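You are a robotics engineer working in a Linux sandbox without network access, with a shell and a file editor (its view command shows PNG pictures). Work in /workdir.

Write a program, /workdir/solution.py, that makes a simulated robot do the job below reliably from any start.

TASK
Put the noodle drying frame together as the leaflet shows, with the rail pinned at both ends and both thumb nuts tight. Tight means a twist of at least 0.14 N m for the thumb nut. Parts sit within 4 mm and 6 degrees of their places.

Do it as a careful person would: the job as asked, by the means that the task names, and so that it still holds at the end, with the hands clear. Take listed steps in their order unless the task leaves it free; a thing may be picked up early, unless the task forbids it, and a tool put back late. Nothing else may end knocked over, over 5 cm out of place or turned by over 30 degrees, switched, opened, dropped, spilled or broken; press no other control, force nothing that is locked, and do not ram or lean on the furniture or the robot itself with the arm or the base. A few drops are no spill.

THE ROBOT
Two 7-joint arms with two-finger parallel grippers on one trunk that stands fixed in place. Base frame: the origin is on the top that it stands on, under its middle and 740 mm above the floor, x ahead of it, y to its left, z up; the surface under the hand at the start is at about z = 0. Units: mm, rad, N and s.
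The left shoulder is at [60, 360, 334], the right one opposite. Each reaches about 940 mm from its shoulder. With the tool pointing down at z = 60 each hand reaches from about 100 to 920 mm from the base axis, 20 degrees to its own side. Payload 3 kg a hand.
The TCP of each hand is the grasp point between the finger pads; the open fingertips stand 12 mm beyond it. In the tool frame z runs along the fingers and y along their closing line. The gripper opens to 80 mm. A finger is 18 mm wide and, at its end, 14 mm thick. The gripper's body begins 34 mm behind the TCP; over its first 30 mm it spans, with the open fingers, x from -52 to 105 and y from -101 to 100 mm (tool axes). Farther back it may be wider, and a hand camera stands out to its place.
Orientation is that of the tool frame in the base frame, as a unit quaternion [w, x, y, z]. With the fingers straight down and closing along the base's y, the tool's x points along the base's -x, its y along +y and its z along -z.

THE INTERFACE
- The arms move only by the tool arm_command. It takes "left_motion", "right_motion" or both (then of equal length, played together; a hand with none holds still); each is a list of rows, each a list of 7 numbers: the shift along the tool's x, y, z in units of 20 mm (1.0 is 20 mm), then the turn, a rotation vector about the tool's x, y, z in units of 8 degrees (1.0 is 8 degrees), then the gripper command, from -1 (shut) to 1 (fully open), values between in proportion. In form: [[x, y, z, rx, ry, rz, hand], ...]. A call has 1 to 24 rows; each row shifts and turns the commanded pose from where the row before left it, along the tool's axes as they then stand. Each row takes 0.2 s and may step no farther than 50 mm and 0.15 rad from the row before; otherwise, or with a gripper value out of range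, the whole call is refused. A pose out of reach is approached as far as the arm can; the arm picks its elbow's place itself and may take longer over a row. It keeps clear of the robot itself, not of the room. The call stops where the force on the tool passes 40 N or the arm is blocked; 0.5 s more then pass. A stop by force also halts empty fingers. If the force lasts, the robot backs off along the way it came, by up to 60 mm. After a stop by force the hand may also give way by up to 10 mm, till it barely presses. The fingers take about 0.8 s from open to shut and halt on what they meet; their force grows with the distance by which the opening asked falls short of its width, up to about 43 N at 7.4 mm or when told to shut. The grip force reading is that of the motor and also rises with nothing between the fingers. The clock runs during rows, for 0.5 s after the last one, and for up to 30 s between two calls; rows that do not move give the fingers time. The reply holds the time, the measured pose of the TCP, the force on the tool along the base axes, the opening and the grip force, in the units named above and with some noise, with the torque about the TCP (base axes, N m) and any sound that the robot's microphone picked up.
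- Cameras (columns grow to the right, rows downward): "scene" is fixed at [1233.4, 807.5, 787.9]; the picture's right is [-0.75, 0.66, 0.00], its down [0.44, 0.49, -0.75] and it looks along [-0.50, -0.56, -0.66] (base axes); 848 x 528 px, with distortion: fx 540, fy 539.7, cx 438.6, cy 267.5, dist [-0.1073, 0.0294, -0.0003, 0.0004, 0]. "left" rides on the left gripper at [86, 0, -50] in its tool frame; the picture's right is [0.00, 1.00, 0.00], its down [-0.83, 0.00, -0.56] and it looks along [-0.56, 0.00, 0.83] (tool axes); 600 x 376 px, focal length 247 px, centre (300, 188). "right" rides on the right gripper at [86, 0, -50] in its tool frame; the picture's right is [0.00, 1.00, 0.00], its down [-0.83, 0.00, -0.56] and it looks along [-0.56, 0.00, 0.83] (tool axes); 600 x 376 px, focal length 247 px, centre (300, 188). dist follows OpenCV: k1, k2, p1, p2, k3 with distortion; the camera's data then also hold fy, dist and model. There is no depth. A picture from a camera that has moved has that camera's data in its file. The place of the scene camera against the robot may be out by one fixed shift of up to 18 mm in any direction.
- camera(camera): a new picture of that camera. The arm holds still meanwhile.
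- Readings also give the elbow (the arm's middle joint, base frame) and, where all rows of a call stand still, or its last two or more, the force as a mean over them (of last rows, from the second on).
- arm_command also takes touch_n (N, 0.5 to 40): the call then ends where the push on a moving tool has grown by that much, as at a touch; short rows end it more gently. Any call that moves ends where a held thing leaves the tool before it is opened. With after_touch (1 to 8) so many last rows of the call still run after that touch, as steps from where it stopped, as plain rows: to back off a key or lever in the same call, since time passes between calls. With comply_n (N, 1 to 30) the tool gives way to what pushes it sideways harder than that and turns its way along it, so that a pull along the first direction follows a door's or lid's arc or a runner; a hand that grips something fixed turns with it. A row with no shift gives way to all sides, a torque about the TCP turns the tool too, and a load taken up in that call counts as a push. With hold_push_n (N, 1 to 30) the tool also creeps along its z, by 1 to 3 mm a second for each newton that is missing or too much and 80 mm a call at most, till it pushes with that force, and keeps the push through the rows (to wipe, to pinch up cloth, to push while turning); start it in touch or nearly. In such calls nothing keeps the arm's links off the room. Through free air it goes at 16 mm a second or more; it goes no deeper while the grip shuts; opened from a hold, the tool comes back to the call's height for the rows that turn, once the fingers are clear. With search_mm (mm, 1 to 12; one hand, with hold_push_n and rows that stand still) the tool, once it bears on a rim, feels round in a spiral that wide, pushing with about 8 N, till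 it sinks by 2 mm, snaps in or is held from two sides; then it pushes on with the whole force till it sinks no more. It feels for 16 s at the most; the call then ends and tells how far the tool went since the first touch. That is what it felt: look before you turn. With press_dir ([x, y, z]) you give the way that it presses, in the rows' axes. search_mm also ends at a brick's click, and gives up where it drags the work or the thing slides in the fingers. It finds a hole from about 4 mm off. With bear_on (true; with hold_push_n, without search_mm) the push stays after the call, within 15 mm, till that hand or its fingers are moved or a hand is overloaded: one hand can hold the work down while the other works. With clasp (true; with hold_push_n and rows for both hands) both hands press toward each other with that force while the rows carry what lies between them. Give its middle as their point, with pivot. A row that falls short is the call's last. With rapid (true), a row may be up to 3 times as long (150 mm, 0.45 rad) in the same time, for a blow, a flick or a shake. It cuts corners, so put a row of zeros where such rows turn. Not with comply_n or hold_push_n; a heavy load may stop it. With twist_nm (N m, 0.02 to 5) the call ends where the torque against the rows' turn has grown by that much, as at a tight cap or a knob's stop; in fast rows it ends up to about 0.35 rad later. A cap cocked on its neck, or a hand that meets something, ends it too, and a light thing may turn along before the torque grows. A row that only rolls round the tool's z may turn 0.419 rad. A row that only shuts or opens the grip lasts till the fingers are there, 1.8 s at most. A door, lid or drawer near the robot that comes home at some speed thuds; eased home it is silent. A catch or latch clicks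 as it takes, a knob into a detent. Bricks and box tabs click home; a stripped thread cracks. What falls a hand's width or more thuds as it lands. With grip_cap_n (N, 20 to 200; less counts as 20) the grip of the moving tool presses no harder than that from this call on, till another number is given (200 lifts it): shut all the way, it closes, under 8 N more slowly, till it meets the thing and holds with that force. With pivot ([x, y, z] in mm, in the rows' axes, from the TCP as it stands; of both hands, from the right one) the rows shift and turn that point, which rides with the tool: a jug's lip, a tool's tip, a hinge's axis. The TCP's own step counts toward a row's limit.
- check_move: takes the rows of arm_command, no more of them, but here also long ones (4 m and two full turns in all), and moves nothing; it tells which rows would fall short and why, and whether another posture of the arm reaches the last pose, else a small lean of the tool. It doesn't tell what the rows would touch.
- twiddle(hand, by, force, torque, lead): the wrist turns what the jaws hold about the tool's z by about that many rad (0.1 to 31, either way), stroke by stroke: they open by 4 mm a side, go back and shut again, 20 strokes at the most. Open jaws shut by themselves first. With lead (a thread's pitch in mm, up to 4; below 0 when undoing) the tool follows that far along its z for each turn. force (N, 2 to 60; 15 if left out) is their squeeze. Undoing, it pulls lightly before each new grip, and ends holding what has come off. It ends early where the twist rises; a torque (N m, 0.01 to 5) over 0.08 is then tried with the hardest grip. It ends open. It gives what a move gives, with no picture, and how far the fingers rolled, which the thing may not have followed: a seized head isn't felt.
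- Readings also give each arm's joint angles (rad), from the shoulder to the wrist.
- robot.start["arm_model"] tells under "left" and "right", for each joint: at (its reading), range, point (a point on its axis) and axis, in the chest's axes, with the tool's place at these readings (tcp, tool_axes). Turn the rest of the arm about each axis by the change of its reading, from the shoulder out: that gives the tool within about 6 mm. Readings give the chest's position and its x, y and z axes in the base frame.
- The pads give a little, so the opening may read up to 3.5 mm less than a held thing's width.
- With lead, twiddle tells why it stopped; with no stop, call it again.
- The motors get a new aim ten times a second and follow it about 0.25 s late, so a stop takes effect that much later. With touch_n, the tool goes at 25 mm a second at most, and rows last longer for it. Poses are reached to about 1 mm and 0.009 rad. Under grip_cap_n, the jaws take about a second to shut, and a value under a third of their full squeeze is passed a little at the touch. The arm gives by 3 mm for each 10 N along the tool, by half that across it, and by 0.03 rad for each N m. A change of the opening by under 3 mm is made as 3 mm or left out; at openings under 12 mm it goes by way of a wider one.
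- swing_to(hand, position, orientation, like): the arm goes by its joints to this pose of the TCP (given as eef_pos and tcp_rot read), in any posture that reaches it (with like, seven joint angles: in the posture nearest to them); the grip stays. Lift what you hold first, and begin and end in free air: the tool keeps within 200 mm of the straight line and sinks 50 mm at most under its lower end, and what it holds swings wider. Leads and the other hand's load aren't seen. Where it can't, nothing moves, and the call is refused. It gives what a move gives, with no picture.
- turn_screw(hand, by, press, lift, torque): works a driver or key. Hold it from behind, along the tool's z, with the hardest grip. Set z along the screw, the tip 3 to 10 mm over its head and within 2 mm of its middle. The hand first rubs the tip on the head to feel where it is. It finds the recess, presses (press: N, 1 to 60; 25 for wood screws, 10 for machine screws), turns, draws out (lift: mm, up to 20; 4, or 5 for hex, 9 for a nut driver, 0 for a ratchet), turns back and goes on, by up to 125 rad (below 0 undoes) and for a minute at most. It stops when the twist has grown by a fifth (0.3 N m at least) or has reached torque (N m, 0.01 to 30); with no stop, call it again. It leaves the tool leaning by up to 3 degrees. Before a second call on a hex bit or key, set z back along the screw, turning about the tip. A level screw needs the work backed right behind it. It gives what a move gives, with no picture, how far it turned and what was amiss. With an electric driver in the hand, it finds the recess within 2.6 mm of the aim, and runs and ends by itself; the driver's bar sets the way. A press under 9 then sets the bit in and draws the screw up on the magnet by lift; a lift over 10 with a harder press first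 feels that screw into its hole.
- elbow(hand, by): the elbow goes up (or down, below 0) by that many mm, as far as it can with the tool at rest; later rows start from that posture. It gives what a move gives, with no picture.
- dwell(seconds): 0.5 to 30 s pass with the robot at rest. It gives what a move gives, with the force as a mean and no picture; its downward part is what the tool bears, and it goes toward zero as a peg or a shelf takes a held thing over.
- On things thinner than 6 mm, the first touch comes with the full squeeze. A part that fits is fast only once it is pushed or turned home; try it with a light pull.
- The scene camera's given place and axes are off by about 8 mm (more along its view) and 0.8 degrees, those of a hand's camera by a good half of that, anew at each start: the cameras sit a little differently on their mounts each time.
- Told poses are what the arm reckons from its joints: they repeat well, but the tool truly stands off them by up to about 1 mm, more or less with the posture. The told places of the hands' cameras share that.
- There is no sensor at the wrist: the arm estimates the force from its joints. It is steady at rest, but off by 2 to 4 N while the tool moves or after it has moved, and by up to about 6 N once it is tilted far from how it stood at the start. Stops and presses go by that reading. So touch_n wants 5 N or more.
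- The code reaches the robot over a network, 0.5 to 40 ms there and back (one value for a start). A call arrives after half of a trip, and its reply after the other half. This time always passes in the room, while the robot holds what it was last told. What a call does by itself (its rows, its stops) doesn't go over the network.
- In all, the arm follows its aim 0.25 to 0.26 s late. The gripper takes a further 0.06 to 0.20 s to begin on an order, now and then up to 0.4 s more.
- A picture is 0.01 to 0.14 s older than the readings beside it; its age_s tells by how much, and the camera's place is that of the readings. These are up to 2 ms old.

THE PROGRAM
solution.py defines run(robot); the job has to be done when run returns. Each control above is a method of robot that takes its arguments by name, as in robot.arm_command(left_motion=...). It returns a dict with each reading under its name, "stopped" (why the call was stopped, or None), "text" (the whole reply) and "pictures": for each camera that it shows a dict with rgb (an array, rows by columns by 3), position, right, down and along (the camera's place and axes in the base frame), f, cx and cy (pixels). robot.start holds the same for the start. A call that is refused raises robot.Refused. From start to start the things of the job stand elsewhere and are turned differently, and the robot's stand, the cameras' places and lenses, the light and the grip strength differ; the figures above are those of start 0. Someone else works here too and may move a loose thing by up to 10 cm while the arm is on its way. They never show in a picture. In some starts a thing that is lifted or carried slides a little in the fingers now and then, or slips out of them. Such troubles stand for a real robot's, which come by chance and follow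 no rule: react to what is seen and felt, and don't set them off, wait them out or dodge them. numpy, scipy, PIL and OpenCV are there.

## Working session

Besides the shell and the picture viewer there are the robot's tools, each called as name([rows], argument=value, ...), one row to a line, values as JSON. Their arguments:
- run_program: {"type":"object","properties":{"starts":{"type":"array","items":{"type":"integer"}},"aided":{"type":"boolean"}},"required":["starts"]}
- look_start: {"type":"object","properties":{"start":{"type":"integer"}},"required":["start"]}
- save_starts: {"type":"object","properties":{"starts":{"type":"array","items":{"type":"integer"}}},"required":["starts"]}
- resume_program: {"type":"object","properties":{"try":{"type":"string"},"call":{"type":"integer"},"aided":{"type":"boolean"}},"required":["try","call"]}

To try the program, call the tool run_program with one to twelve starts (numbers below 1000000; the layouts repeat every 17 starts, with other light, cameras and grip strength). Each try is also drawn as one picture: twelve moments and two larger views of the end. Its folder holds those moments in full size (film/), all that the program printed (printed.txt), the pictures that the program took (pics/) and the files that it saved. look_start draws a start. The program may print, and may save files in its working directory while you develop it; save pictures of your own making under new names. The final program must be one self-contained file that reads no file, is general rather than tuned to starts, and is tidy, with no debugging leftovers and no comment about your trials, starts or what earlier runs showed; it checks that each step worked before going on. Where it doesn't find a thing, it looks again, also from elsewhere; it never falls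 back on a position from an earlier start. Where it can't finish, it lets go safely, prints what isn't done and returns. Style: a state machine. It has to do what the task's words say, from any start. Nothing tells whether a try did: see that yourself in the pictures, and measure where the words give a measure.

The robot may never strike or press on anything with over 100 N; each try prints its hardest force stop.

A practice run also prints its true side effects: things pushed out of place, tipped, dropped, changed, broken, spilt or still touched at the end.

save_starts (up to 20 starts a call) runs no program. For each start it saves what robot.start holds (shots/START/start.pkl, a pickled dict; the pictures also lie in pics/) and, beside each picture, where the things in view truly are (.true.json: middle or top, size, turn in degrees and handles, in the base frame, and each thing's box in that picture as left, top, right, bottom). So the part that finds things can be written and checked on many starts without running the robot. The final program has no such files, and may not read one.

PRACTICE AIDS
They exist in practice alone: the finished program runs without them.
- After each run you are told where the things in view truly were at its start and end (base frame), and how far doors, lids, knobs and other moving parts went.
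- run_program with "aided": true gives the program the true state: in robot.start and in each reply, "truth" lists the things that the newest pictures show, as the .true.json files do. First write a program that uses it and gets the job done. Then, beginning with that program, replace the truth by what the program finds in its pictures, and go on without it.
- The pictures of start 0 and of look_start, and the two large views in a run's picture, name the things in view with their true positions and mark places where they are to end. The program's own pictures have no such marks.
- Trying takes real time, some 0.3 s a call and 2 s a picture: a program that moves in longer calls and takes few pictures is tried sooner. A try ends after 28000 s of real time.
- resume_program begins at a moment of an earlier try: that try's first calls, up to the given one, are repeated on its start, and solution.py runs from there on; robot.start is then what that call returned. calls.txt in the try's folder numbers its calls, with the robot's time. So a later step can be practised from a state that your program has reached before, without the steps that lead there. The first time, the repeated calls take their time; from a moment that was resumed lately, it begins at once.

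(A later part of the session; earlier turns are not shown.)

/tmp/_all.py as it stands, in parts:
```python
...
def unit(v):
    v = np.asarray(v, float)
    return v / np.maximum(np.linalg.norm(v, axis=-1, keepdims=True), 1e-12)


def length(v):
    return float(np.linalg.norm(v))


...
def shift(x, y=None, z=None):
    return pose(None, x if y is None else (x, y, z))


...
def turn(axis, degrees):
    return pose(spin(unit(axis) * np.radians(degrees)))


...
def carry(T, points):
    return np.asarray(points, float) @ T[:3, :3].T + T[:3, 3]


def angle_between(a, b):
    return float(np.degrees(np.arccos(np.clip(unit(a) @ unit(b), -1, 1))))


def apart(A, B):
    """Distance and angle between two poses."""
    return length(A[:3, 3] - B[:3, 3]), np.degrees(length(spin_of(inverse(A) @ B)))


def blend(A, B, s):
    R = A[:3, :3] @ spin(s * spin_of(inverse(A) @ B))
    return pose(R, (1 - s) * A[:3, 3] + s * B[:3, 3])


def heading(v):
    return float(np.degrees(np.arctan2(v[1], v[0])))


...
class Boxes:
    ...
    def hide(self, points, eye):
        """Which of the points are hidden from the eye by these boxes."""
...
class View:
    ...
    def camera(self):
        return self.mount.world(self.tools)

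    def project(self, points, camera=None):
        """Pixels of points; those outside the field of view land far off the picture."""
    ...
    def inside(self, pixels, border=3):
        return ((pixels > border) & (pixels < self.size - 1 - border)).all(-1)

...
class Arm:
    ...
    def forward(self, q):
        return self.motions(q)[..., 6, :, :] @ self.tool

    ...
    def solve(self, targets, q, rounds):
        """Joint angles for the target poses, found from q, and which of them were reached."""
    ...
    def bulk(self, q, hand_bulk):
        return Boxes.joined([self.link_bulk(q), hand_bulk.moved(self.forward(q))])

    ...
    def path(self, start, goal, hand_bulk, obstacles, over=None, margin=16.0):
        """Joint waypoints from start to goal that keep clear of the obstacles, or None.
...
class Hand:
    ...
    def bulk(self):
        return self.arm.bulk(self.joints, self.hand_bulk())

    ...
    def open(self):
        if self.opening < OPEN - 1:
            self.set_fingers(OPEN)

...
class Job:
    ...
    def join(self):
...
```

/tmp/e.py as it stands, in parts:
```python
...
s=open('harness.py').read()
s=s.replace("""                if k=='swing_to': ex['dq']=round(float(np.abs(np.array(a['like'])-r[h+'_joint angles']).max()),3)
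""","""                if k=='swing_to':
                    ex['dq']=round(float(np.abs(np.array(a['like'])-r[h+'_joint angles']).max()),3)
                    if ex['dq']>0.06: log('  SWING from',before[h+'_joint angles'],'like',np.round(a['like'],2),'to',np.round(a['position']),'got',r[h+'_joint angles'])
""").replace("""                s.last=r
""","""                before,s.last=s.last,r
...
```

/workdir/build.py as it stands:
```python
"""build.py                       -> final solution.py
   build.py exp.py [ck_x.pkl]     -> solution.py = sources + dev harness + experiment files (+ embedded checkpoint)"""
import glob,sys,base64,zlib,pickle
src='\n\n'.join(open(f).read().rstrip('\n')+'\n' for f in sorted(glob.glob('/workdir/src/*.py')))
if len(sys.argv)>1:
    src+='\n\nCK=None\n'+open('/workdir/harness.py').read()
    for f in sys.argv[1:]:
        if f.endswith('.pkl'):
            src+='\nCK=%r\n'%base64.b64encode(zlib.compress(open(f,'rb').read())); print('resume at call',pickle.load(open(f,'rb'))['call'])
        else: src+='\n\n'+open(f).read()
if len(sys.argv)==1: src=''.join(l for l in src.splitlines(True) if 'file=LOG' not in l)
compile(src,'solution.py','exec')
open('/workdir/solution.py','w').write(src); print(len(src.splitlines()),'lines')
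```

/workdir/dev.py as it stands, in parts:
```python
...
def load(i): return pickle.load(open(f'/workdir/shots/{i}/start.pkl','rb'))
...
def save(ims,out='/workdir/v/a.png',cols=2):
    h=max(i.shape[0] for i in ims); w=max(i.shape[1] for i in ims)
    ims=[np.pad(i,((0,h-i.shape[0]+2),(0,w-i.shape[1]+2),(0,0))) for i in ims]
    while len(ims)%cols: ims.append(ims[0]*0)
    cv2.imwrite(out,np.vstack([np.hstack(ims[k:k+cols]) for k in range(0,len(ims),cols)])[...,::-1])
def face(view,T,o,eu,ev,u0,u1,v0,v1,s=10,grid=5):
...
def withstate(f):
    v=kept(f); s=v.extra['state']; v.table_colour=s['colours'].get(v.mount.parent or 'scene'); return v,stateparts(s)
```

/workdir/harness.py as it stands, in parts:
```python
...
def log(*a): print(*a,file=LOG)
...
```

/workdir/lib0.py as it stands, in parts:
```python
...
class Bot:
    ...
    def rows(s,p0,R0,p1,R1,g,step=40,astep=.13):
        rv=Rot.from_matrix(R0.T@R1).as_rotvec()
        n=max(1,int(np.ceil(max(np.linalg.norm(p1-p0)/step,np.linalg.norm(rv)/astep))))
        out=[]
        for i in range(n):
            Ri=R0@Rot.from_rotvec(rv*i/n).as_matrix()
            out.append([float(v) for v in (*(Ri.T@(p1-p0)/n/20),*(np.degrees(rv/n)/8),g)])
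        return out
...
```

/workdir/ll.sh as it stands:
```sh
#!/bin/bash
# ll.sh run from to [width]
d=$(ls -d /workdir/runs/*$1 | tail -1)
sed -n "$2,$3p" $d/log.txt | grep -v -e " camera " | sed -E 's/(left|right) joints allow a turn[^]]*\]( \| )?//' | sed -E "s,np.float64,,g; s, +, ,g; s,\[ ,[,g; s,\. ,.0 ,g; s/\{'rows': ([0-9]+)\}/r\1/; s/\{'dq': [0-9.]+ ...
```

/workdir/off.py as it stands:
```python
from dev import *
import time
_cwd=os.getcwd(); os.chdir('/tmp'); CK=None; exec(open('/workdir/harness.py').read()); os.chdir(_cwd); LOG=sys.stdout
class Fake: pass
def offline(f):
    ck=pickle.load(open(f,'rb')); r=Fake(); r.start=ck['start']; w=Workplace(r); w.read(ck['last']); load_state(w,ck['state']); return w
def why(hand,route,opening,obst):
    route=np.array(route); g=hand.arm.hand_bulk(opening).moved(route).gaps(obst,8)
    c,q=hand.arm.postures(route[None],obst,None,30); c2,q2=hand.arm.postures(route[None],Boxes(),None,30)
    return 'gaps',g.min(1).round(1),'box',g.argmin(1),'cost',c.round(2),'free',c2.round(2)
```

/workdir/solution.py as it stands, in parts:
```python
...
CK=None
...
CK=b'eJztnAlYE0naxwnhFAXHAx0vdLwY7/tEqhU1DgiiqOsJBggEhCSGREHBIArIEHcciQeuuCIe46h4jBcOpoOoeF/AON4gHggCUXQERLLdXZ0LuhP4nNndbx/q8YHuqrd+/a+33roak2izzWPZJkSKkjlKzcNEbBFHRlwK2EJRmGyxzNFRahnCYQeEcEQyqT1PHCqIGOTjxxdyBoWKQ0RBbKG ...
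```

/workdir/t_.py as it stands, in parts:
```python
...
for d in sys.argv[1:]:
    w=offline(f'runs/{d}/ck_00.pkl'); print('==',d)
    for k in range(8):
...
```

resume_program(try="027_start13", call=58, aided=true)

```text
start 13: the program crashed; ended at 162 s after 9 calls; force stops 0; side effects: nr pin1 is still touched; picture: runs/029_start13/film.png
truly, at the start (base frame, mm): frame plank middle [636.0, 103.0, 14.0], turned 81.0 degrees; frame upright middle [772.0, 321.0, 8.0], turned 11.0 degrees; notched arm middle [612.0, 532.0, 11.0], turned -92.0 degrees; locking pin middle [757.0, 119.0, 24.0], turned -170.0 degrees; frame upright middle [716.0, 415.0, 8.0], turned -5.0 degrees; notched arm middle [735.0, 643.0, 11.0], turned -64.0 degrees; locking pin middle [752.0, 237.0, 24.0], turned -6.0 degrees; frame rail middle [800.0, 100.0, 10.0], turned 90.0 degrees; drying rod middle [681.0, -325.0, 16.0], turned 172.0 degrees; drying rod middle [687.0, -286.0, 16.0], turned 172.0 degrees; drying rod middle [693.0, -242.0, 16.0], turned 172.0 degrees; drying rod middle [699.0, -201.0, 16.0], turned 172.0 degrees; drying rod middle [705.0, -159.0, 16.0], turned 172.0 degrees; drying rod middle [711.0, -118.0, 16.0], turned 172.0 degrees; thumb nut middle [854.0, -29.0, 8.0], turned -12.0 degrees; thumb nut middle [893.0, 72.0, 8.0], turned 74.0 degrees
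truly, at the end (base frame, mm): frame plank middle [636.0, 103.0, 14.0], turned 81.0 degrees; frame upright middle [772.0, 321.0, 8.0], turned 11.0 degrees; notched arm middle [612.0, 532.0, 11.0], turned -92.0 degrees; locking pin middle [442.0, -240.0, 77.0], turned -26.0 degrees; frame upright middle [716.0, 415.0, 8.0], turned -5.0 degrees; notched arm middle [735.0, 643.0, 11.0], turned -64.0 degrees; locking pin middle [752.0, 237.0, 24.0], turned -6.0 degrees; frame rail middle [800.0, 100.0, 10.0], turned 90.0 degrees; drying rod middle [681.0, -325.0, 16.0], turned 172.0 degrees; drying rod middle [687.0, -286.0, 16.0], turned 172.0 degrees; drying rod middle [693.0, -242.0, 16.0], turned 172.0 degrees; drying rod middle [699.0, -201.0, 16.0], turned 172.0 degrees; drying rod middle [705.0, -159.0, 16.0], turned 172.0 degrees; drying rod middle [711.0, -118.0, 16.0], turned 172.0 degrees; thumb nut middle [625.0, -418.0, 8.0], turned -129.0 degrees; thumb nut middle [893.0, 72.0, 8.0], turned 74.0 degrees
[ 0.61  1.06  0.1   0.95 -0.11  1.58 -0.02] [-2.86 -1.73 -2.86  0.1  -2.86 -0.58 -3.65] [2.86 1.73 2.86 3.04 2.86 3.12 2.08]
152.0
153.1 [0.6  1.06 0.15 1.01 0.1  1.53 0.22] [0.593, 1.073, 0.169, 0.997, 0.087, 1.539, 0.23] None
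154.1 [0.59 1.07 0.2  1.07 0.32 1.47 0.47] [0.572, 1.073, 0.236, 1.066, 0.291, 1.473, 0.478] None
155.2 [0.58 1.07 0.25 1.13 0.54 1.42 0.71] [0.576, 1.068, 0.258, 1.131, 0.529, 1.412, 0.705] None
156.2 [0.57 1.07 0.3  1.19 0.75 1.36 0.95] [0.557, 1.075, 0.321, 1.185, 0.728, 1.358, 0.962] None
157.7 [0.59 1.07 0.2  1.07 0.32 1.47 0.47] [0.592, 1.063, 0.202, 1.077, 0.319, 1.468, 0.471] None
159.1 [ 0.61  1.06  0.1   0.95 -0.11  1.58 -0.02] [0.628, 1.068, 0.075, 0.941, -0.089, 1.592, -0.023] None
160.5 [0.59 1.07 0.2  1.07 0.32 1.47 0.47] [0.586, 1.068, 0.209, 1.068, 0.311, 1.471, 0.469] None
162.0 [0.57 1.07 0.3  1.19 0.75 1.36 0.95] [0.55, 1.082, 0.335, 1.18, 0.714, 1.358, 0.969] None
Traceback (most recent call last):
  File "solution.py", line 2641, in run
    go(q0); print(go(q1)['text'])
    ~~^^^^
  File "solution.py", line 2635, in go
    T=A.forward(q); r=robot.swing_to(hand='left',position=T[:3,3].tolist(),orientation=np.roll(Rotation.from_matrix(T[:3,:3]).as_quat(),1).tolist(),like=list(map(float,q)))
                      ~~~~~~~~~~~~~~^^^^^^^^^^^^^^^^^^^^^^^^^^^^^^^^^^^^^^^^^^^^^^^^^^^^^^^^^^^^^^^^^^^^^^^^^^^^^^^^^^^^^^^^^^^^^^^^^^^^^^^^^^^^^^^^^^^^^^^^^^^^^^^^^^^^^^^^
Refused: it found no way there; nothing moved
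```

```bash
cd /workdir && cat > t_x.py <<'E'
from off import *
import re
def feat(A,a,b):
    a,b=np.array(a),np.array(b); T=A.forward(np.linspace(a,b,41)); P=T[:,:3,3]
    line=np.linspace(P[0],P[-1],41); u=unit(P[-1]-P[0]); d=P-P[0]; s=np.clip(d@u,0,length(P[-1]-P[0])); stray=np.linalg.norm(d-s[:,None]*u,axis=1).max()
    tilt=np.degrees(np.arccos(-T[:,2,2])); dev=max(apart(blend(T[0],T[-1],k/40),T[k])[1] for k in range(41))
    return 'dist %.0f stray %.0f z %.0f %.0f sink %.0f rise %.0f tilt %.0f %.0f [%.0f %.0f] dev %.0f turn %.0f dq %.2f'%(length(P[-1]-P[0]),stray,P[0,2],P[-1,2],P[[0,-1],2].min()-P[:,2].min(),P[:,2].max()-P[[0,-1],2].max(),tilt[0],tilt[-1],tilt.min(),tilt.max(),dev,apart(T[0],T[-1])[1],np.abs(a-b).max())
A=offline('runs/027_start13/ck_00.pkl').hands['left'].arm
q0,q1=np.array([0.61,1.06,0.1,0.95,-0.11,1.58,-0.02]),np.array([0.57,1.07,0.3,1.19,0.75,1.36,0.95])
print(feat(A,q1,q0)); print(feat(A,q0,(q0+q1)/2))
for f in sorted(glob.glob('runs/02[4-7]*/log.txt')):
    L=[l for l in open(f) if l.startswith('REFUSED')]
    if not L or not os.path.exists(f[:-7]+'ck_00.pkl'): continue
    w=offline(f[:-7]+'ck_00.pkl')
    for l in L:
        p,like,fr=[np.array(x.replace(',',' ').split(),float) for x in re.findall(r'\[([^\]]*)\]',l)]
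        h=min(w.hands.values(),key=lambda h:length(h.arm.forward(like)[:3,3]-p))
        print(f[5:-8],h.name[0],feat(h.arm,fr,like))
E
python3 t_x.py
```

```text
dist 235 stray 20 z 102 105 sink 18 rise 0 tilt 60 25 [25 60] dev 8 turn 79 dq 0.97
dist 132 stray 6 z 105 84 sink 0 rise 0 tilt 25 38 [25 38] dev 2 turn 38 dq 0.48
024_start3 l dist 543 stray 39 z 102 235 sink 0 rise 0 tilt 60 8 [1 60] dev 177 turn 163 dq 1.75
024_start3 l dist 228 stray 12 z 150 235 sink 0 rise 0 tilt 32 8 [1 32] dev 3 turn 93 dq 0.88
024_start4 r dist 391 stray 128 z 71 442 sink 0 rise 0 tilt 20 33 [12 33] dev 15 turn 29 dq 1.53
024_start4 l dist 402 stray 82 z 70 173 sink 1 rise 0 tilt 0 36 [0 36] dev 4 turn 111 dq 1.47
025_start2 l dist 331 stray 47 z 103 363 sink 0 rise 0 tilt 52 19 [19 52] dev 9 turn 111 dq 1.03
025_start2 l dist 93 stray 22 z 360 360 sink 20 rise 0 tilt 20 52 [20 52] dev 5 turn 90 dq 1.19
025_start7 l dist 310 stray 32 z 102 357 sink 0 rise 0 tilt 52 12 [12 52] dev 7 turn 109 dq 0.91
025_start7 l dist 101 stray 23 z 360 359 sink 23 rise 0 tilt 12 52 [12 52] dev 7 turn 90 dq 1.23
025_start8 l dist 64 stray 22 z 279 277 sink 20 rise 0 tilt 23 52 [23 52] dev 6 turn 85 dq 1.08
026_start11 r dist 459 stray 99 z 124 125 sink 16 rise 6 tilt 10 80 [10 80] dev 41 turn 98 dq 2.34
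026_start11 r dist 327 stray 27 z 124 116 sink 9 rise 0 tilt 10 52 [10 52] dev 10 turn 62 dq 1.17
026_start11 r dist 169 stray 37 z 120 237 sink 0 rise 0 tilt 45 27 [14 45] dev 176 turn 138 dq 2.29
026_start14 l dist 91 stray 32 z 199 198 sink 28 rise 0 tilt 21 52 [18 52] dev 9 turn 97 dq 1.11
026_start14 r dist 288 stray 50 z 194 326 sink 0 rise 0 tilt 46 31 [19 46] dev 176 turn 158 dq 2.03
026_start15 l dist 450 stray 64 z 103 279 sink 0 rise 0 tilt 52 19 [8 52] dev 177 turn 159 dq 2.06
026_start15 l dist 153 stray 22 z 166 279 sink 0 rise 0 tilt 26 19 [7 26] dev 6 turn 88 dq 1.03
026_start4 l dist 291 stray 32 z 71 71 sink 14 rise 0 tilt 10 10 [8 15] dev 10 turn 145 dq 1.78
026_start7 l dist 335 stray 63 z 103 362 sink 0 rise 0 tilt 52 24 [24 52] dev 9 turn 109 dq 1.19
026_start7 l dist 73 stray 23 z 360 360 sink 20 rise 0 tilt 24 52 [24 52] dev 5 turn 88 dq 1.23
027_start0 l dist 372 stray 63 z 77 317 sink 2 rise 0 tilt 0 90 [0 90] dev 177 turn 154 dq 4.09
027_start0 r dist 135 stray 11 z 305 362 sink 0 rise 0 tilt 14 27 [0 27] dev 9 turn 131 dq 1.77
027_start0 r dist 442 stray 40 z 344 342 sink 34 rise 0 tilt 9 51 [4 51] dev 177 turn 173 dq 1.96
027_start0 r dist 211 stray 36 z 446 363 sink 18 rise 0 tilt 73 27 [9 73] dev 178 turn 135 dq 2.67
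027_start0 r dist 71 stray 18 z 363 363 sink 18 rise 0 tilt 28 27 [9 28] dev 8 turn 115 dq 1.34
027_start0 r dist 286 stray 44 z 354 123 sink 0 rise 0 tilt 43 68 [2 68] dev 179 turn 100 dq 2.71
027_start13 l dist 536 stray 132 z 73 358 sink 5 rise 0 tilt 20 70 [19 70] dev 32 turn 95 dq 2.06
027_start18 r dist 190 stray 16 z 292 162 sink 0 rise 0 tilt 45 70 [44 70] dev 11 turn 155 dq 2.01
027_start23 r dist 199 stray 37 z 355 361 sink 33 rise 0 tilt 17 37 [6 37] dev 179 turn 145 dq 2.69
027_start25 l dist 294 stray 50 z 103 274 sink 0 rise 0 tilt 52 20 [17 52] dev 12 turn 154 dq 1.42
```

```bash
cd /workdir && cat >> t_x.py <<'E'
        a,b=h.arm.forward(np.array([fr,like])); q=fr[None]; ok=''
        for s in np.linspace(0,1,21)[1:]:
            q,r=h.arm.solve(blend(a,b,s)[None],q,40); ok+='.' if r[0] else 'x'
        print('   ',fr.round(1),like.round(1),ok,'%.1f'%np.abs(q[0]-like).max())
E
python3 t_x.py | grep "^    " | tr -s ' '
```

```text
 [-0.2 0.9 0.2 1.4 1.2 1. 1. ] [ 0.6 1. 0.5 0.8 -0.6 1.4 -0.6] ...........xxxxxxxxx 3.4
 [0.2 1. 0.3 1.1 0.3 1.2 0.2] [ 0.6 1. 0.5 0.8 -0.6 1.4 -0.6] .................... 0.2
 [-1.2 0.7 1.1 2.5 -0.7 0.4 -1.1] [-1.4 -0. 1.2 1.8 0.2 2. -1.8] .................... 0.6
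 [-1. 0.3 1. 2.8 2.3 -0.3 1.1] [-0.8 0.4 1.3 2.5 0.8 0.2 1.2] ..................xx 1.7
 [-0. 1. 0.1 1.2 1. 1.1 1.1] [ 0.3 0.8 0.2 0.7 -0. 1.9 0.2] .................... 0.2
 [ 0.3 0.8 0.2 0.7 -0. 2. 0.2] [ 0.6 0.8 0.4 0.9 -1. 2.1 -1. ] xxxxxxxxxxxxxxxx..xx 1.2
 [-0.3 1.1 0.3 1.2 0.8 1. 1.2] [ 0.2 0.7 0.2 0.9 -0. 1.7 0.2] .................... 0.1
 [ 0.2 0.7 0.2 0.9 -0. 1.7 0.3] [ 0.6 0.9 0.1 0.8 -0.8 2.1 -1. ] ...xxxxxxxxxxxxxxx.. 1.0
 [0.3 0.8 0.1 1. 0.1 1.7 0.3] [ 0.6 0.9 0.1 0.9 -0.7 2. -0.8] ...xxxxxxxxxxxxx..xx 0.8
 [-0.5 0.1 0.6 2.6 2.6 -0.4 -1.7] [0. 0.8 0.2 1.7 1.5 1.2 0.6] ...xxxxxxxxxxxxxxxxx 2.3
 [-0.5 0.1 0.6 2.6 2.6 -0.4 -1.7] [-0.2 0.4 0.4 2.2 2. 0.4 -0.6] .................... 1.3
 [-0.2 0.7 0.2 1.8 -1.6 0.5 -1.2] [ 0.2 0.7 -0.3 1.4 0.7 0.8 0.8] .............xxxxxxx 4.4
 [0.4 0.9 0.3 1.1 0.1 1.3 0.5] [ 0.6 1. 0.4 0.9 -0.9 2. -0.6] ....xxxxxxxxxxxx..xx 1.0
 [ 0.1 0.6 -0.2 1.7 -1.3 0.1 -1.1] [ 0.5 0.5 -0.3 1.5 0.7 0.9 0.8] ...........xxxxxxxxx 3.5
 [0.1 0.9 0. 1.4 1.2 0.9 1.1] [ 0.6 1. 0.7 0.8 -0.9 1.6 -0.6] .........xxxxxxxxxxx 3.7
 [0.4 1. 0.4 1.1 0.2 1.3 0.3] [ 0.6 1. 0.7 0.8 -0.9 1.6 -0.6] .................... 0.5
 [ 0.2 0.3 0.2 2.5 -0.7 0.2 1.3] [ 0.3 0.3 -0.5 2.7 -2.5 -0.4 0. ] .............xxxxxxx 2.4
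 [ 0.3 1.1 -0.5 1.2 1.5 1.3 1. ] [ 0.4 0.9 -0.3 0.6 0.3 2.1 0.2] .................... 0.4
 [ 0.4 0.9 -0.2 0.6 0.3 2.1 0.3] [ 0.6 0.8 0.1 0.8 -0.8 2.1 -1. ] xxxxxxxxxxxxxxxxx... 0.9
 [ 0.4 0.8 -0.2 1.6 0.2 0.8 1.5] [-0.4 0.6 0.1 1.6 0.7 2.4 -2.5] .....xxxxxxxxxxxxxxx 4.6
 [ 0.4 0.6 0.3 1.2 0.1 1.4 -0.9] [ 0.7 0.9 0.5 0.8 -0.8 1.4 -2.7] .......xxxxxxxx...xx 0.9
 [0.1 0.4 0.2 1.6 0.1 1.3 0.2] [ 0.6 0.8 0.7 1.3 -1.4 1.5 -1.8] .............xxxxxxx 3.8
 [ 0. 0.5 0.5 1.4 1.1 1.1 -0.1] [ 0.8 0.8 0.3 0.8 -0.7 1.3 -2.7] .............xxxxxxx 4.8
 [ 0.4 0.7 0.4 1.1 0.2 1.2 -1.4] [ 0.8 0.8 0.3 0.8 -0.7 1.3 -2.7] .....xxxxxxxxxxxx..x 0.7
 [ 0.3 0.6 0.8 1.5 -1.2 1.1 -2.3] [0.2 0.6 0.4 2.1 1.4 1. 0.4] ................xxxx 4.2
 [ 0.5 0.5 -0.8 2.5 1.7 0.2 -1.1] [ 0.1 0.4 -0.2 1.8 1.2 1.6 0.9] .................... 0.7
 [-0.1 0.2 0.4 2.1 1.1 0.2 -1.4] [0. 0.5 0.3 2. 1.6 0.9 0.6] .................... 0.1
 [ 0.3 0.4 0.3 1.5 0.2 1.2 -0.1] [ 0.1 0.6 1. 1.6 -1.2 0.8 -2.8] ..............xx.xxx 4.8
 [ 0. 1. -0.1 1.3 1.2 1. 1.1] [ 0.5 0.8 0.1 1.1 -0.2 1.6 -0.2] .................... 0.3
```

```bash
cd /workdir && ls runs/029_start13/film; cat > x6.py <<'E'
def run(robot):
    ck=pickle.loads(zlib.decompress(base64.b64decode(CK)))
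    A=Arm(ck['start'],'left'); q0=np.array(robot.start['left_joint angles'])
    q1=np.array([0.57,1.07,0.3,1.19,0.75,1.36,0.95])
    def go(q):
        T=A.forward(q)
        try: r=robot.swing_to(hand='left',position=T[:3,3].tolist(),orientation=np.roll(Rotation.from_matrix(T[:3,:3]).as_quat(),1).tolist(),like=list(map(float,q)))
        except robot.Refused as e: print('refused',q); return
        print(r['time'],q,r['left_joint angles'],r['stopped']); return r
    up=np.array([0,-.3,0,0,0,0,0])
    go(q0+up); go(q1+up); go(q0+up); go((q0+q1)/2+up); go(q0+up); go(q0)
    for f in (.7,.85,1):
        r=go(q0+f*(q1-q0))
        if r and r['stopped']: print(r['text'][-900:]); break
        if r: go(q0+f/2*(q1-q0)); go(q0)
E
python3 build.py x6.py runs/027_start13/ck_00.pkl
```

```text
00_0s.png
01_13s.png
02_18s.png
03_31s.png
04_38s.png
05_76s.png
06_82s.png
07_96s.png
08_102s.png
09_143s.png
10_152s.png
11_162s.png
resume at call 28
2646 lines
```

resume_program(try="027_start13", call=58, aided=true)

```text
start 13: the program ran to its end; ended at 166 s after 10 calls; force stops 0; side effects: nr pin1 is still touched; noodle rack leaflet is still touched; picture: runs/030_start13/film.png
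truly, at the start (base frame, mm): frame plank middle [636.0, 103.0, 14.0], turned 81.0 degrees; frame upright middle [772.0, 321.0, 8.0], turned 11.0 degrees; notched arm middle [612.0, 532.0, 11.0], turned -92.0 degrees; locking pin middle [757.0, 119.0, 24.0], turned -170.0 degrees; frame upright middle [716.0, 415.0, 8.0], turned -5.0 degrees; notched arm middle [735.0, 643.0, 11.0], turned -64.0 degrees; locking pin middle [752.0, 237.0, 24.0], turned -6.0 degrees; frame rail middle [800.0, 100.0, 10.0], turned 90.0 degrees; drying rod middle [681.0, -325.0, 16.0], turned 172.0 degrees; drying rod middle [687.0, -286.0, 16.0], turned 172.0 degrees; drying rod middle [693.0, -242.0, 16.0], turned 172.0 degrees; drying rod middle [699.0, -201.0, 16.0], turned 172.0 degrees; drying rod middle [705.0, -159.0, 16.0], turned 172.0 degrees; drying rod middle [711.0, -118.0, 16.0], turned 172.0 degrees; thumb nut middle [854.0, -29.0, 8.0], turned -12.0 degrees; thumb nut middle [893.0, 72.0, 8.0], turned 74.0 degrees
truly, at the end (base frame, mm): frame plank middle [636.0, 103.0, 14.0], turned 81.0 degrees; frame upright middle [772.0, 321.0, 8.0], turned 11.0 degrees; notched arm middle [612.0, 532.0, 11.0], turned -92.0 degrees; locking pin middle [544.0, -125.0, 61.0], turned -76.0 degrees; frame upright middle [716.0, 415.0, 8.0], turned -5.0 degrees; notched arm middle [735.0, 643.0, 11.0], turned -64.0 degrees; locking pin middle [752.0, 237.0, 24.0], turned -6.0 degrees; frame rail middle [800.0, 100.0, 10.0], turned 90.0 degrees; drying rod middle [681.0, -325.0, 16.0], turned 172.0 degrees; drying rod middle [687.0, -286.0, 16.0], turned 172.0 degrees; drying rod middle [693.0, -242.0, 16.0], turned 172.0 degrees; drying rod middle [699.0, -201.0, 16.0],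 turned 172.0 degrees; drying rod middle [705.0, -159.0, 16.0], turned 172.0 degrees; drying rod middle [711.0, -118.0, 16.0], turned 172.0 degrees; thumb nut middle [625.0, -418.0, 8.0], turned -129.0 degrees; thumb nut middle [893.0, 72.0, 8.0], turned 74.0 degrees
154.0 [ 0.61  0.76  0.1   0.95 -0.11  1.58 -0.02] [0.607, 0.763, 0.112, 0.955, -0.117, 1.58, -0.017] None
refused [0.57 0.77 0.3  1.19 0.75 1.36 0.95]
155.5 [ 0.61  0.76  0.1   0.95 -0.11  1.58 -0.02] [0.609, 0.763, 0.112, 0.951, -0.117, 1.583, -0.017] None
156.9 [0.59 0.77 0.2  1.07 0.32 1.47 0.47] [0.572, 0.773, 0.236, 1.065, 0.297, 1.473, 0.473] None
158.4 [ 0.61  0.76  0.1   0.95 -0.11  1.58 -0.02] [0.604, 0.759, 0.119, 0.956, -0.122, 1.581, -0.012] None
159.6 [ 0.61  1.06  0.1   0.95 -0.11  1.58 -0.02] [0.609, 1.061, 0.11, 0.953, -0.117, 1.58, -0.014] None
161.5 [0.58 1.07 0.24 1.12 0.49 1.43 0.66] [0.578, 1.072, 0.248, 1.115, 0.487, 1.429, 0.663] None
162.7 [0.6  1.07 0.17 1.03 0.19 1.51 0.32] [0.602, 1.072, 0.164, 1.026, 0.199, 1.513, 0.318] None
163.9 [ 0.61  1.06  0.1   0.95 -0.11  1.58 -0.02] [0.63, 1.066, 0.072, 0.941, -0.086, 1.59, -0.026] None
165.5 [0.58 1.07 0.27 1.15 0.62 1.39 0.8 ] [0.658, 1.323, 0.141, 0.546, 0.133, 1.843, 0.408] stopped (left hand): the arm was blocked (forearm on something outside); the commanded pose is now the measured one
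time: 165.5
left_eef_pos: [543.2, -124.4, 85.7]
left_tcp_rot: [-0.307, 0.154, 0.939, 0.034]
left_ft_force: [0.2, 0.4, -0.6]
left_moment: [-0.3, 0.27, -0.23]
left_finger_gap: 16.6
left_finger_force: 34.5
left_joint angles: [0.658, 1.323, 0.141, 0.546, 0.133, 1.843, 0.408]
left_elbow: [310.9, 150.9, 332.0]
right_eef_pos: [330.4, -719.3, 379.9]
right_tcp_rot: [0.001, 0.0, 1.0, 0.0]
right_ft_force: [-0.6, -0.6, 1.6]
right_moment: [0.06, -0.13, 0.03]
right_finger_gap: 79.7
right_finger_force: 0.0
right_joint angles: [-0.501, -0.358, -0.384, 2.297, -0.14, 1.182, -0.81]
right_elbow: [11.2, -367.9, 657.1]
the left forearm leant on something, up to 21 N
chest position: [0.1, -0.1, 334.1]
chest axes: [[1.0, 0.0, 0.0], [0.0, 1.0, 0.0], [0.0, 0.0, 1.0]]
stops so far: 1
stopped (left hand): the arm was blocked (forearm on something outside); the commanded pose is now the measured one
```

```bash
cd /workdir && cat > x6.py <<'E'
def run(robot):
    ck=pickle.loads(zlib.decompress(base64.b64decode(CK)))
    A=Arm(ck['start'],'left'); q=np.array(robot.start['left_joint angles']); rng=np.random.default_rng(1); rec=[]; t=robot.start['time']
    def go(g):
        nonlocal q,t
        T=A.forward(g)
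        try: r=robot.swing_to(hand='left',position=T[:3,3].tolist(),orientation=np.roll(Rotation.from_matrix(T[:3,:3]).as_quat(),1).tolist(),like=list(map(float,g)))
        except robot.Refused as e: rec.append((q,g,None,0,str(e))); t=robot.dwell(seconds=.5)['time']; return
        rec.append((q,g,np.array(r['left_joint angles']),r['time']-t,r['stopped'])); q=rec[-1][2]; t=r['time']
    go(q+(0,-.5,0,0,0,0,0))
    G=rng.uniform((-.3,-.3,-.7,.7,-1.8,.3,-2.9),(1.2,.7,.7,2.2,1.8,2.3,1.4),(6000,7)); T=A.forward(G)
    G=G[(T[:,2,3]>430)&(T[:,2,2]<-.3)&(T[:,0,3]>350)]
    for k in range(170):
        d=np.abs(G-q).max(1); g=G[rng.choice(np.flatnonzero(d<rng.choice([1.1,1.6,2.2,4])))]
        go(g)
    pickle.dump(rec,open('rec.pkl','wb'))
E
python3 build.py x6.py runs/027_start13/ck_00.pkl
```

```text
resume at call 28
2647 lines
```

resume_program(try="027_start13", call=58, aided=true)

```text
start 13: the program ran to its end; ended at 585 s after 180 calls; force stops 0; side effects: nr pin1 on the floor; picture: runs/031_start13/film.png
truly, at the start (base frame, mm): frame plank middle [636.0, 103.0, 14.0], turned 81.0 degrees; frame upright middle [772.0, 321.0, 8.0], turned 11.0 degrees; notched arm middle [612.0, 532.0, 11.0], turned -92.0 degrees; locking pin middle [757.0, 119.0, 24.0], turned -170.0 degrees; frame upright middle [716.0, 415.0, 8.0], turned -5.0 degrees; notched arm middle [735.0, 643.0, 11.0], turned -64.0 degrees; locking pin middle [752.0, 237.0, 24.0], turned -6.0 degrees; frame rail middle [800.0, 100.0, 10.0], turned 90.0 degrees; drying rod middle [681.0, -325.0, 16.0], turned 172.0 degrees; drying rod middle [687.0, -286.0, 16.0], turned 172.0 degrees; drying rod middle [693.0, -242.0, 16.0], turned 172.0 degrees; drying rod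 middle [699.0, -201.0, 16.0], turned 172.0 degrees; drying rod middle [705.0, -159.0, 16.0], turned 172.0 degrees; drying rod middle [711.0, -118.0, 16.0], turned 172.0 degrees; thumb nut middle [854.0, -29.0, 8.0], turned -12.0 degrees; thumb nut middle [893.0, 72.0, 8.0], turned 74.0 degrees
truly, at the end (base frame, mm): frame plank middle [636.0, 103.0, 14.0], turned 81.0 degrees; frame upright middle [772.0, 321.0, 8.0], turned 8.0 degrees; notched arm middle [612.0, 532.0, 11.0], turned -92.0 degrees; locking pin middle [1502.0, -108.0, -731.0], turned 12.0 degrees; frame upright middle [716.0, 415.0, 8.0], turned -93.0 degrees; notched arm middle [735.0, 643.0, 11.0], turned -64.0 degrees; locking pin middle [752.0, 237.0, 24.0], turned -6.0 degrees; frame rail middle [800.0, 100.0, 10.0], turned 90.0 degrees; drying rod middle [681.0, -325.0, 16.0], turned 172.0 degrees; drying rod middle [687.0, -286.0, 16.0], turned 172.0 degrees; drying rod middle [693.0, -242.0, 16.0], turned 172.0 degrees; drying rod middle [699.0, -201.0, 16.0], turned 172.0 degrees; drying rod middle [705.0, -159.0, 16.0], turned 172.0 degrees; drying rod middle [711.0, -118.0, 16.0], turned 172.0 degrees; thumb nut middle [625.0, -418.0, 8.0], turned -129.0 degrees; thumb nut middle [893.0, 72.0, 8.0], turned 74.0 degrees
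```

```bash
cd /workdir && cat > t_x.py <<'E'
from off import *
A=offline('runs/027_start13/ck_00.pkl').hands['left'].arm
rec=pickle.load(open('runs/031_start13/rec.pkl','rb')); rows=[]
for a,b,g,t,st in rec:
    T=A.forward(np.linspace(a,b,41)); P=T[:,:3,3]
    u=unit(P[-1]-P[0]); d=P-P[0]; s=np.clip(d@u,0,length(P[-1]-P[0])); stray=np.linalg.norm(d-s[:,None]*u,axis=1).max()
    dev=max(apart(blend(T[0],T[-1],k/40),T[k])[1] for k in range(41)); sink=P[[0,-1],2].min()-P[:,2].min()
    q=a[None]; ok=0; m4=9
    for s in np.linspace(0,1,21)[1:]:
        q,r=A.solve(blend(T[0],T[-1],s)[None],q,40); ok+=r[0]; m4=min(m4,q[0,3])
    rows.append((g is None, np.abs(a-b).max(), t, 0 if g is None else np.abs(g-b).max(), length(P[-1]-P[0]), apart(T[0],T[-1])[1], stray, sink, dev, ok, m4, np.abs(q[0]-b).max(),np.linalg.norm(np.diff(P,axis=0),axis=1).sum(), sum(apart(x,y)[1] for x,y in zip(T,T[1:]))))
R=np.array(rows,float); np.save('/tmp/R.npy',R); print(len(R),R[:,0].sum(),set(r[4] for r in rec))
print('ref dqmax time miss dist turn stray sink dev ok m4 branch')
f=lambda r:' '.join(x%y for x,y in zip('%d %.1f %.1f %.2f %.0f %.0f %.0f %.0f %.0f %d %.1f %.1f'.split(),r))
for r in R[R[:,0]>0]: print(f(r))
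G=R[R[:,0]==0]; print('ok: cart infeasible',(G[:,9]<20).sum(),'of',len(G))
for r in G[(G[:,9]<20)|(G[:,3]>.2)|(G[:,7]>50)|(G[:,6]>200)][:40]: print(f(r))
E
python3 t_x.py
```

```text
171 9.0 {None, 'it found no way there; nothing moved', 'stopped (left hand): the held thing left the tool; the commanded pose is now the measured one'}
ref dqmax time miss dist turn stray sink dev ok m4 branch
1 3.0 0.0 0.00 402 146 95 75 52 20 1.4 0.9
1 1.8 0.0 0.00 402 114 38 1 20 6 0.3 0.0
1 0.8 0.0 0.00 393 88 48 0 3 20 0.8 0.3
1 1.0 0.0 0.00 497 40 64 0 10 20 0.9 0.2
1 1.4 0.0 0.00 321 100 52 15 17 20 0.9 0.9
1 1.2 0.0 0.00 339 60 39 0 9 20 0.7 0.1
1 0.7 0.0 0.00 508 67 74 7 9 20 0.9 0.2
1 0.9 0.0 0.00 351 25 35 8 3 20 0.8 0.2
1 0.7 0.0 0.00 437 52 47 0 2 20 1.1 0.5
ok: cart infeasible 9 of 162
0 1.2 1.5 0.89 542 27 83 12 7 20 1.2 0.8
0 1.9 3.3 0.04 562 176 91 0 179 15 1.3 4.5
0 1.0 3.0 0.33 84 42 33 0 5 20 0.9 1.0
0 2.2 3.6 0.33 352 150 30 0 5 20 1.1 0.3
0 1.2 2.3 0.50 585 119 95 1 10 20 0.9 0.4
0 2.1 3.5 0.24 320 133 32 2 40 20 1.0 0.4
0 1.5 2.8 0.06 229 113 40 0 10 2 0.2 1.1
0 3.3 5.1 0.07 375 164 22 0 179 9 1.5 4.8
0 1.2 3.1 0.20 641 80 96 6 7 20 1.6 0.5
0 0.9 3.9 1.65 209 58 14 0 7 20 1.3 0.4
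0 2.7 5.2 0.08 110 99 153 148 40 20 1.0 2.4
0 2.5 4.1 0.03 234 122 106 88 39 20 1.0 0.3
0 2.2 3.7 0.03 262 141 111 90 23 20 1.6 0.0
0 1.4 2.7 0.22 418 128 58 6 15 20 1.1 0.0
0 1.3 2.5 0.22 223 124 33 3 6 20 0.9 0.3
0 2.0 4.2 0.07 742 112 140 5 39 9 0.3 2.1
0 1.3 3.1 2.19 623 81 97 0 8 20 1.1 0.8
0 1.3 3.3 0.40 642 108 94 0 7 20 1.0 0.2
0 1.0 2.4 0.03 924 84 202 0 3 20 1.1 0.2
0 1.2 2.3 0.33 731 63 128 0 8 20 0.7 0.6
0 3.0 4.7 0.09 77 169 13 0 9 9 0.2 0.6
0 1.9 3.2 0.10 725 118 140 34 16 10 0.3 0.9
0 2.1 3.6 0.06 536 147 74 59 22 20 1.3 0.0
0 1.9 3.3 0.01 334 144 33 1 23 5 0.4 2.9
0 1.1 3.0 0.26 340 36 31 0 6 20 1.3 0.1
0 1.8 3.1 0.07 154 162 59 35 20 12 0.2 0.2
0 2.2 3.6 0.13 253 173 23 1 179 14 1.4 4.3
```

```bash
cd /workdir && ./ll.sh 027_start27 205 224 150; cat src/c_fitting.py
```

```text
#120 t=248.7 swing l [583.1 419.8 346.7] F[-1.1 3.1 0.2] gap 79.7  
 = v037l
 = v038s
 fit plank 0.99/235 upright 0.92/205,0.87/179
 inspect upright [0.02 -0.05 0.11 0.03 -0.09 0.18] 0.87 156 [0.94 0.99]
 inspect upright [0.18 0.03 -0.02 -0.0 0.08 -0.43] 0.92 189 [0.92 0.98]
STATE choose
#123 t=253.2 swing l [742.7 233.3 240.0] F[-0.7 0.9 0.7] gap 79.7  
 = v039l
#125 t=254.6 swing l [719.5 349.3 240.6] F[0.4 -0.8 0.9] gap 79.7  
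 = v040l
 = v041s
SEEK 741.2963375110585 249.1592692313606 [(nut [480.0 734.0 0.0 0.0 0.0 0.0] 0.98) (rail [742.02 243.42 10.0 70.85 66.77 66.77] 0.99)] []
PLAN rail left 3.59 [742.02 243.42 10.0 ] [-0.0 6.85 -0.0 -20.53 -116.4 116.4 ] [516.0 518.0 152.] cpu 100.0
STATE pick
# ----------------------------------------------------------------------------
# Fitting the models to pictures
# ----------------------------------------------------------------------------

def camera_pose(picture):
    axes = np.array([picture["right"], picture["down"], picture["along"]], float).T
    u, _, v = np.linalg.svd(axes)
    return pose(u @ v, picture["position"])


def sample(image, pixels):
    """Interpolated values of an image at pixel positions of any shape."""
    flat = np.asarray(pixels, np.float32).reshape(-1, 2)
    padded = np.pad(flat, ((0, -len(flat) % 256 or 256), (0, 0))).reshape(-1, 256, 2)
    values = cv2.remap(image, padded, None, cv2.INTER_LINEAR, borderMode=cv2.BORDER_CONSTANT)
    return values.reshape(-1, *image.shape[2:])[:len(flat)].reshape(*np.shape(pixels)[:-1], *image.shape[2:])


class View:
    """A picture with its camera, the hands' poses at that time and the robot's bulk."""

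    def __init__(self, picture, mount, tools, bulk):
        self.rgb = np.asarray(picture["rgb"])[..., :3]
        self.mount, self.tools, self.bulk = mount, tools, bulk
        self.focal = np.array([picture["f"], picture.get("fy", picture["f"])], float)
        self.centre = np.array([picture["cx"], picture["cy"]], float) - 0.5
        self.distortion = np.array(picture.get("dist", np.zeros(5)), float)
        self.size = np.array(self.rgb.shape[1::-1])
        self.smooth = cv2.GaussianBlur(self.rgb.astype(np.float32), (0, 0), 0.6)
        self.table_colour = None
        self.cache = {}

    @property
    def camera(self):
        return self.mount.world(self.tools)

    def project(self, points, camera=None):
        """Pixels of points; those outside the field of view land far off the picture."""
        local = carry(inverse(self.camera if camera is None else camera), points)
        n = local[..., :2] / np.maximum(local[..., 2:], 1e-3)
        r2 = (n * n).sum(-1, keepdims=True)
        if self.distortion.any():
            k1, k2, p1, p2, k3 = self.distortion
            a, b, r2 = n[..., :1], n[..., 1:], np.minimum(r2, 1.6)
            n = n * (1 + r2 * (k1 + r2 * (k2 + r2 * k3))) + np.concatenate(
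                [2 * p1 * a * b + p2 * (r2 + 2 * a * a), p1 * (r2 + 2 * b * b) + 2 * p2 * a * b], -1)
        return np.clip(n * self.focal + self.centre, -9000, 9000)

    def inside(self, pixels, border=3):
        return ((pixels > border) & (pixels < self.size - 1 - border)).all(-1)

    def edge_field(self, blur):
        """The picture's edges as vectors at twice their angle, spread over blur pixels."""
        level = max(0, round(2 * np.log2(blur)))
        if level not in self.cache:
            gx, gy = (cv2.Sobel(self.smooth, cv2.CV_32F, *order, scale=1 / 8) for order in ((1, 0), (0, 1)))
            field = np.dstack([(gx * gx - gy * gy).sum(2), (2 * gx * gy).sum(2)])
            field /= (np.linalg.norm(field, axis=2) + (self.smooth.mean(2) + 20) / 2.5)[..., None]
            self.cache[level] = cv2.GaussianBlur(field, (0, 0), 2 ** (level / 2)) * 2 ** (level / 2)
        return self.cache[level]

    def visible_edges(self, part, others):
        """The part's edge points that this view should show, with their places in it."""
        T, camera = part.world(self.tools), self.camera
        eye = carry(inverse(T), camera[:3, 3])
        points, tangents, outward, convex, rim = part.shape.outline(eye)
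        pixels = self.project(carry(T, points), camera)
        keep = self.inside(pixels)
        keep[keep] = ~part.shape.solid.grown(-0.1).hide(points[keep] + 0.25 * outward[keep], eye)
        screens = Boxes.joined([self.bulk] + [o.shape.solid.grown(0.7).moved(o.world(self.tools))
                                              for o in others if o is not part])
        keep[keep] = ~screens.hide(carry(T, points[keep]), camera[:3, 3])
        points, tangents, outward, pixels = points[keep], tangents[keep], outward[keep], pixels[keep]
        along = self.project(carry(T, points + tangents), camera) - pixels
        normals = unit(along)[:, ::-1] * (1, -1)
        away = self.project(carry(T, points + outward), camera) - pixels
        normals *= np.where((normals * away).sum(1) < 0, -1, 1)[:, None]
        weights = np.clip(np.linalg.norm(along, axis=1) * Shape.STEP / 5, 0.05, 1)
        return SimpleNamespace(points=points, pixels=pixels, normals=normals, weights=weights,
                               convex=convex[keep], rim=rim[keep])

    def match(self, part, others, reach):
        """For each clear model edge point, the picture's edge within reach (pixels)."""
        e = self.visible_edges(part, others)
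        keep = e.convex.copy()
        if len(e.points) > 1:
            i, j = cKDTree(e.pixels).query_pairs(6, output_type="ndarray").T
            across = np.abs(((e.pixels[i] - e.pixels[j]) * e.normals[i]).sum(1))
            twins = (across > 0.5) & (across < 2.6) & (np.abs((e.normals[i] * e.normals[j]).sum(1)) > 0.985)
            keep[i[twins]] = keep[j[twins]] = False
        points, pixels, normals = e.points[keep], e.pixels[keep], e.normals[keep]
        offsets = np.arange(-reach - 1.5, reach + 1.51, 0.5)
        line = pixels[:, None] + offsets[None, :, None] * normals[:, None]
        sideways = (normals[:, ::-1] * (1, -1))[:, None]
        profile = sum(sample(self.smooth, line + k * sideways) for k in (-1.5, -0.5, 0.5, 1.5)) / 4
        slope = np.linalg.norm(profile[:, 2:] - profile[:, :-2], axis=2)
        slope /= np.sqrt((profile[:, 1:-1].mean(2) + 20) / 120)
        middle, offsets = slope[:, 1:-1], offsets[2:-2]
        peaks = (middle >= slope[:, :-2]) & (middle > slope[:, 2:]) & (middle > 4)
        merit = peaks * np.sqrt(np.minimum(middle, 40)) * np.exp(-0.5 * (offsets / reach) ** 2)
        rows, best = np.arange(len(points)), merit.argmax(1)
        low, top, high = (slope[rows, best + k] for k in range(3))
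        found = offsets[best] + 0.25 * (high - low) / np.maximum(2 * top - low - high, 1e-3)
        hit = merit[rows, best] > 0
        return SimpleNamespace(view=self, part=part, points=points, normals=normals, hit=hit,
                               targets=pixels + np.where(hit, found, 0)[:, None] * normals,
                               errors=np.where(hit, found, np.inf), weights=e.weights[keep],
                               trust=hit * e.weights[keep] * np.minimum(top / 12, 1))


def pivot_of(node):
    """The point that a node turns about when it is corrected, in its parent's axes."""
    if not isinstance(node, Part) or isinstance(node.parent, Part):
        return node.local[:3, 3].copy()
    return np.zeros(3) if isinstance(node.parent, str) else carry(node.local, node.shape.middle())


def search(views, part, others, spans):
    """Tries the part, with all that rides on it, all over the spans (three lengths, three
    angles, either way) and leaves it where its edges lie best on those of the views."""
    group = [part] + [other for other in others if other.rides_on(part)]
    squares = (carry(part.local, part.shape.edges[:, :3]) - pivot_of(part)) ** 2
    scale = np.r_[1, 1, 1, np.radians(np.sqrt((squares.sum(1, keepdims=True) - squares).max(0)))]
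    spans = np.array(spans) * scale
    step = 2.0
    while np.prod(2 * np.floor(spans / step + 0.3) + 1) > 2500:
        step *= 1.2
    while True:
        grid = np.array(list(itertools.product(*[np.arange(-n, n + 1) for n in np.floor(spans / step + 0.3)])))
        grid = grid * step / scale
        turns, pivot = Rotation.from_rotvec(grid[:, 3:], degrees=True).as_matrix(), pivot_of(part)
        score = -1e-6 * (grid ** 2).sum(1)
        for view in views:
            to_parent, edges = part.local @ inverse(part.world(view.tools)), []
            for member in group:
                e = view.visible_edges(member, [part, *others])
                points = carry(to_parent @ member.world(view.tools), e.points)
                edges.append(np.c_[points, e.normals, e.weights][e.convex])
            edges = np.vstack(edges)
            if len(edges) < 4:
                continue
            every, camera = len(edges) // 130 + 1, to_parent @ view.camera
            points, (nx, ny, weights) = edges[::every, :3], edges[::every, 3:].T
            pixels = view.project((points - pivot) @ turns.transpose(0, 2, 1) + pivot + grid[:, None, :3], camera)
            distance = length(points.mean(0) - camera[:3, 3])
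            field = sample(view.edge_field(0.55 * step * view.focal[0] / distance), pixels)
            score += (field * np.c_[nx * nx - ny * ny, 2 * nx * ny]).sum(2) @ weights * every
        best = score.argmax()
        part.local = about(pivot, pose(turns[best], grid[best, :3])) @ part.local
        if step <= 2.0:
            return
        spans, step = np.minimum(spans, 1.2 * step), max(step / 2.4, 2.0)


def search_in(axes, views, part, others, spans):
    """The same for a loose part, with the spans given in other axes than the room's."""
    part.attach(Node(axes), inverse(axes) @ part.local)
    search(views, part, others, spans)
    part.attach(None, part.world())


def twist_rows(node, pivot, tools, points, gradients):
    """How residuals change with a node's shift and turn in its parent's axes."""
    parent = node.world(tools) @ inverse(node.local)
    g = gradients @ parent[:3, :3]
    return np.hstack([g, np.cross(carry(inverse(parent), points) - pivot, g)])


class Agreement:
    """How much of the parts' edges a fit has met in the pictures."""

    def __init__(self, matches):
        self.matches = matches

    def expected(self, *parts):
        return sum(m.weights.sum() for m in self.matches if m.part in parts)

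    def amount(self, *parts):
        return sum(m.weights[np.abs(m.errors) < 1.0].sum() for m in self.matches if m.part in parts)

    def share(self, *parts):
        return self.amount(*parts) / max(self.expected(*parts), 1e-6)

    def under(self, share, *parts):
        """Whether the parts should show well and less than this share of them does."""
        return self.expected(*parts) > 12 and self.share(*parts) < share


def fit(views, parts, free, others=(), reaches=(4, 2.5, 1.5), given=None):
    """Moves the free nodes till the parts' edges lie on those in the views.

    free gives for each node how far it may be off: three lengths and three angles,
    in its parent's axes. Edges are matched anew within each of the reaches (pixels),
    unless matches are given."""
    nodes = list(free)
    slot = {node: slice(6 * k, 6 * k + 6) for k, node in enumerate(nodes)}
    first = {node: node.local if node.anchor is None else node.anchor for node in nodes}
    pivot = {node: pivot_of(node) for node in nodes}
    stiffness = np.concatenate([np.r_[s[:3], np.radians(s[3:])] for s in free.values()]) ** -2.0
    screens = list(parts) + [o for o in others if o not in parts]
    for reach in reaches:
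        matches = given or [view.match(part, screens, reach) for view in views for part in parts]
        for scale in (reach / 2, reach / 3, reach / 4):
            H, b = np.diag(stiffness), np.zeros(len(stiffness))
            for node in nodes:
                moved = node.local @ inverse(first[node])
                b[slot[node]] = np.r_[carry(moved, pivot[node]) - pivot[node], spin_of(moved)]
            b *= stiffness
            for m in matches:
                if not m.hit.any():
                    continue
                view, camera = m.view, m.view.camera
                points = carry(m.part.world(view.tools), m.points)
                local = carry(inverse(camera), points)
                errors = ((view.project(points, camera) - m.targets) * m.normals).sum(1)
                g = m.normals * view.focal / local[:, 2:]
                g = np.c_[g, -(g * local[:, :2]).sum(1) / local[:, 2]] @ camera[:3, :3].T
                J = np.zeros((len(points), len(b)))
                for sign, owner in ((1, m.part), (-1, view.mount)):
                    for node in owner.chain(view.tools):
                        if node in slot:
                            J[:, slot[node]] += sign * twist_rows(node, pivot[node], view.tools, points, g)
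                w = m.trust / (1 + (errors / scale) ** 2) / 0.8 ** 2
                H += J.T @ (J * w[:, None])
                b += J.T @ (w * errors)
            step = -np.linalg.solve(H, b)
            for node in nodes:
                s = step[slot[node]]
                node.local = about(pivot[node], pose(spin(s[3:]), s[:3])) @ node.local
    return Agreement(matches)
```

```bash
cd /workdir && cat > t_x.py <<'E'
from dev import *
ims=[]
for run,names in (('027_start27',['v039l','v040l']),('027_start0',None),('027_start13',None),('027_start22',None),('027_start9',None),('027_start19',None)):
    fs=[f'runs/{run}/{n}.pkl' for n in names] if names else sorted(glob.glob(f'runs/{run}/v0[1-4]?[lr].pkl'))
    n=0
    for f in fs[::-1]:
        v,P=withstate(f); r=[p for p in P if p.kind=='rail' and p.parent is None]
        if not r or abs(r[0].local[2,0])>.5: continue
        T=shift(r[0].local[:3,3])@turn(Z,heading(r[0].local[:3,0]))
        for s in (-1,1):
            c=carry(T,(s*134,0,10)); px=v.project(c)
            if v.inside(px,25) and length(c-v.camera[:3,3])<450 and n<8 and not v.bulk.hide(c[None],v.camera[:3,3])[0]:
                n+=1; im=face(v,T,(s*134,0,10),X*s,Y*s,-24,24,-16,16,3,100); cv2.putText(im,'%d %d'%(length(c-v.camera[:3,3]),angle_between(v.camera[:3,3]-c,Z)),(2,92),0,.4,(255,255,255)); ims.append(im)
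    while len(ims)%8: ims.append(ims[0]*0)
save(ims,cols=8)
E
python3 t_x.py && echo ok
```

```text
ok
```

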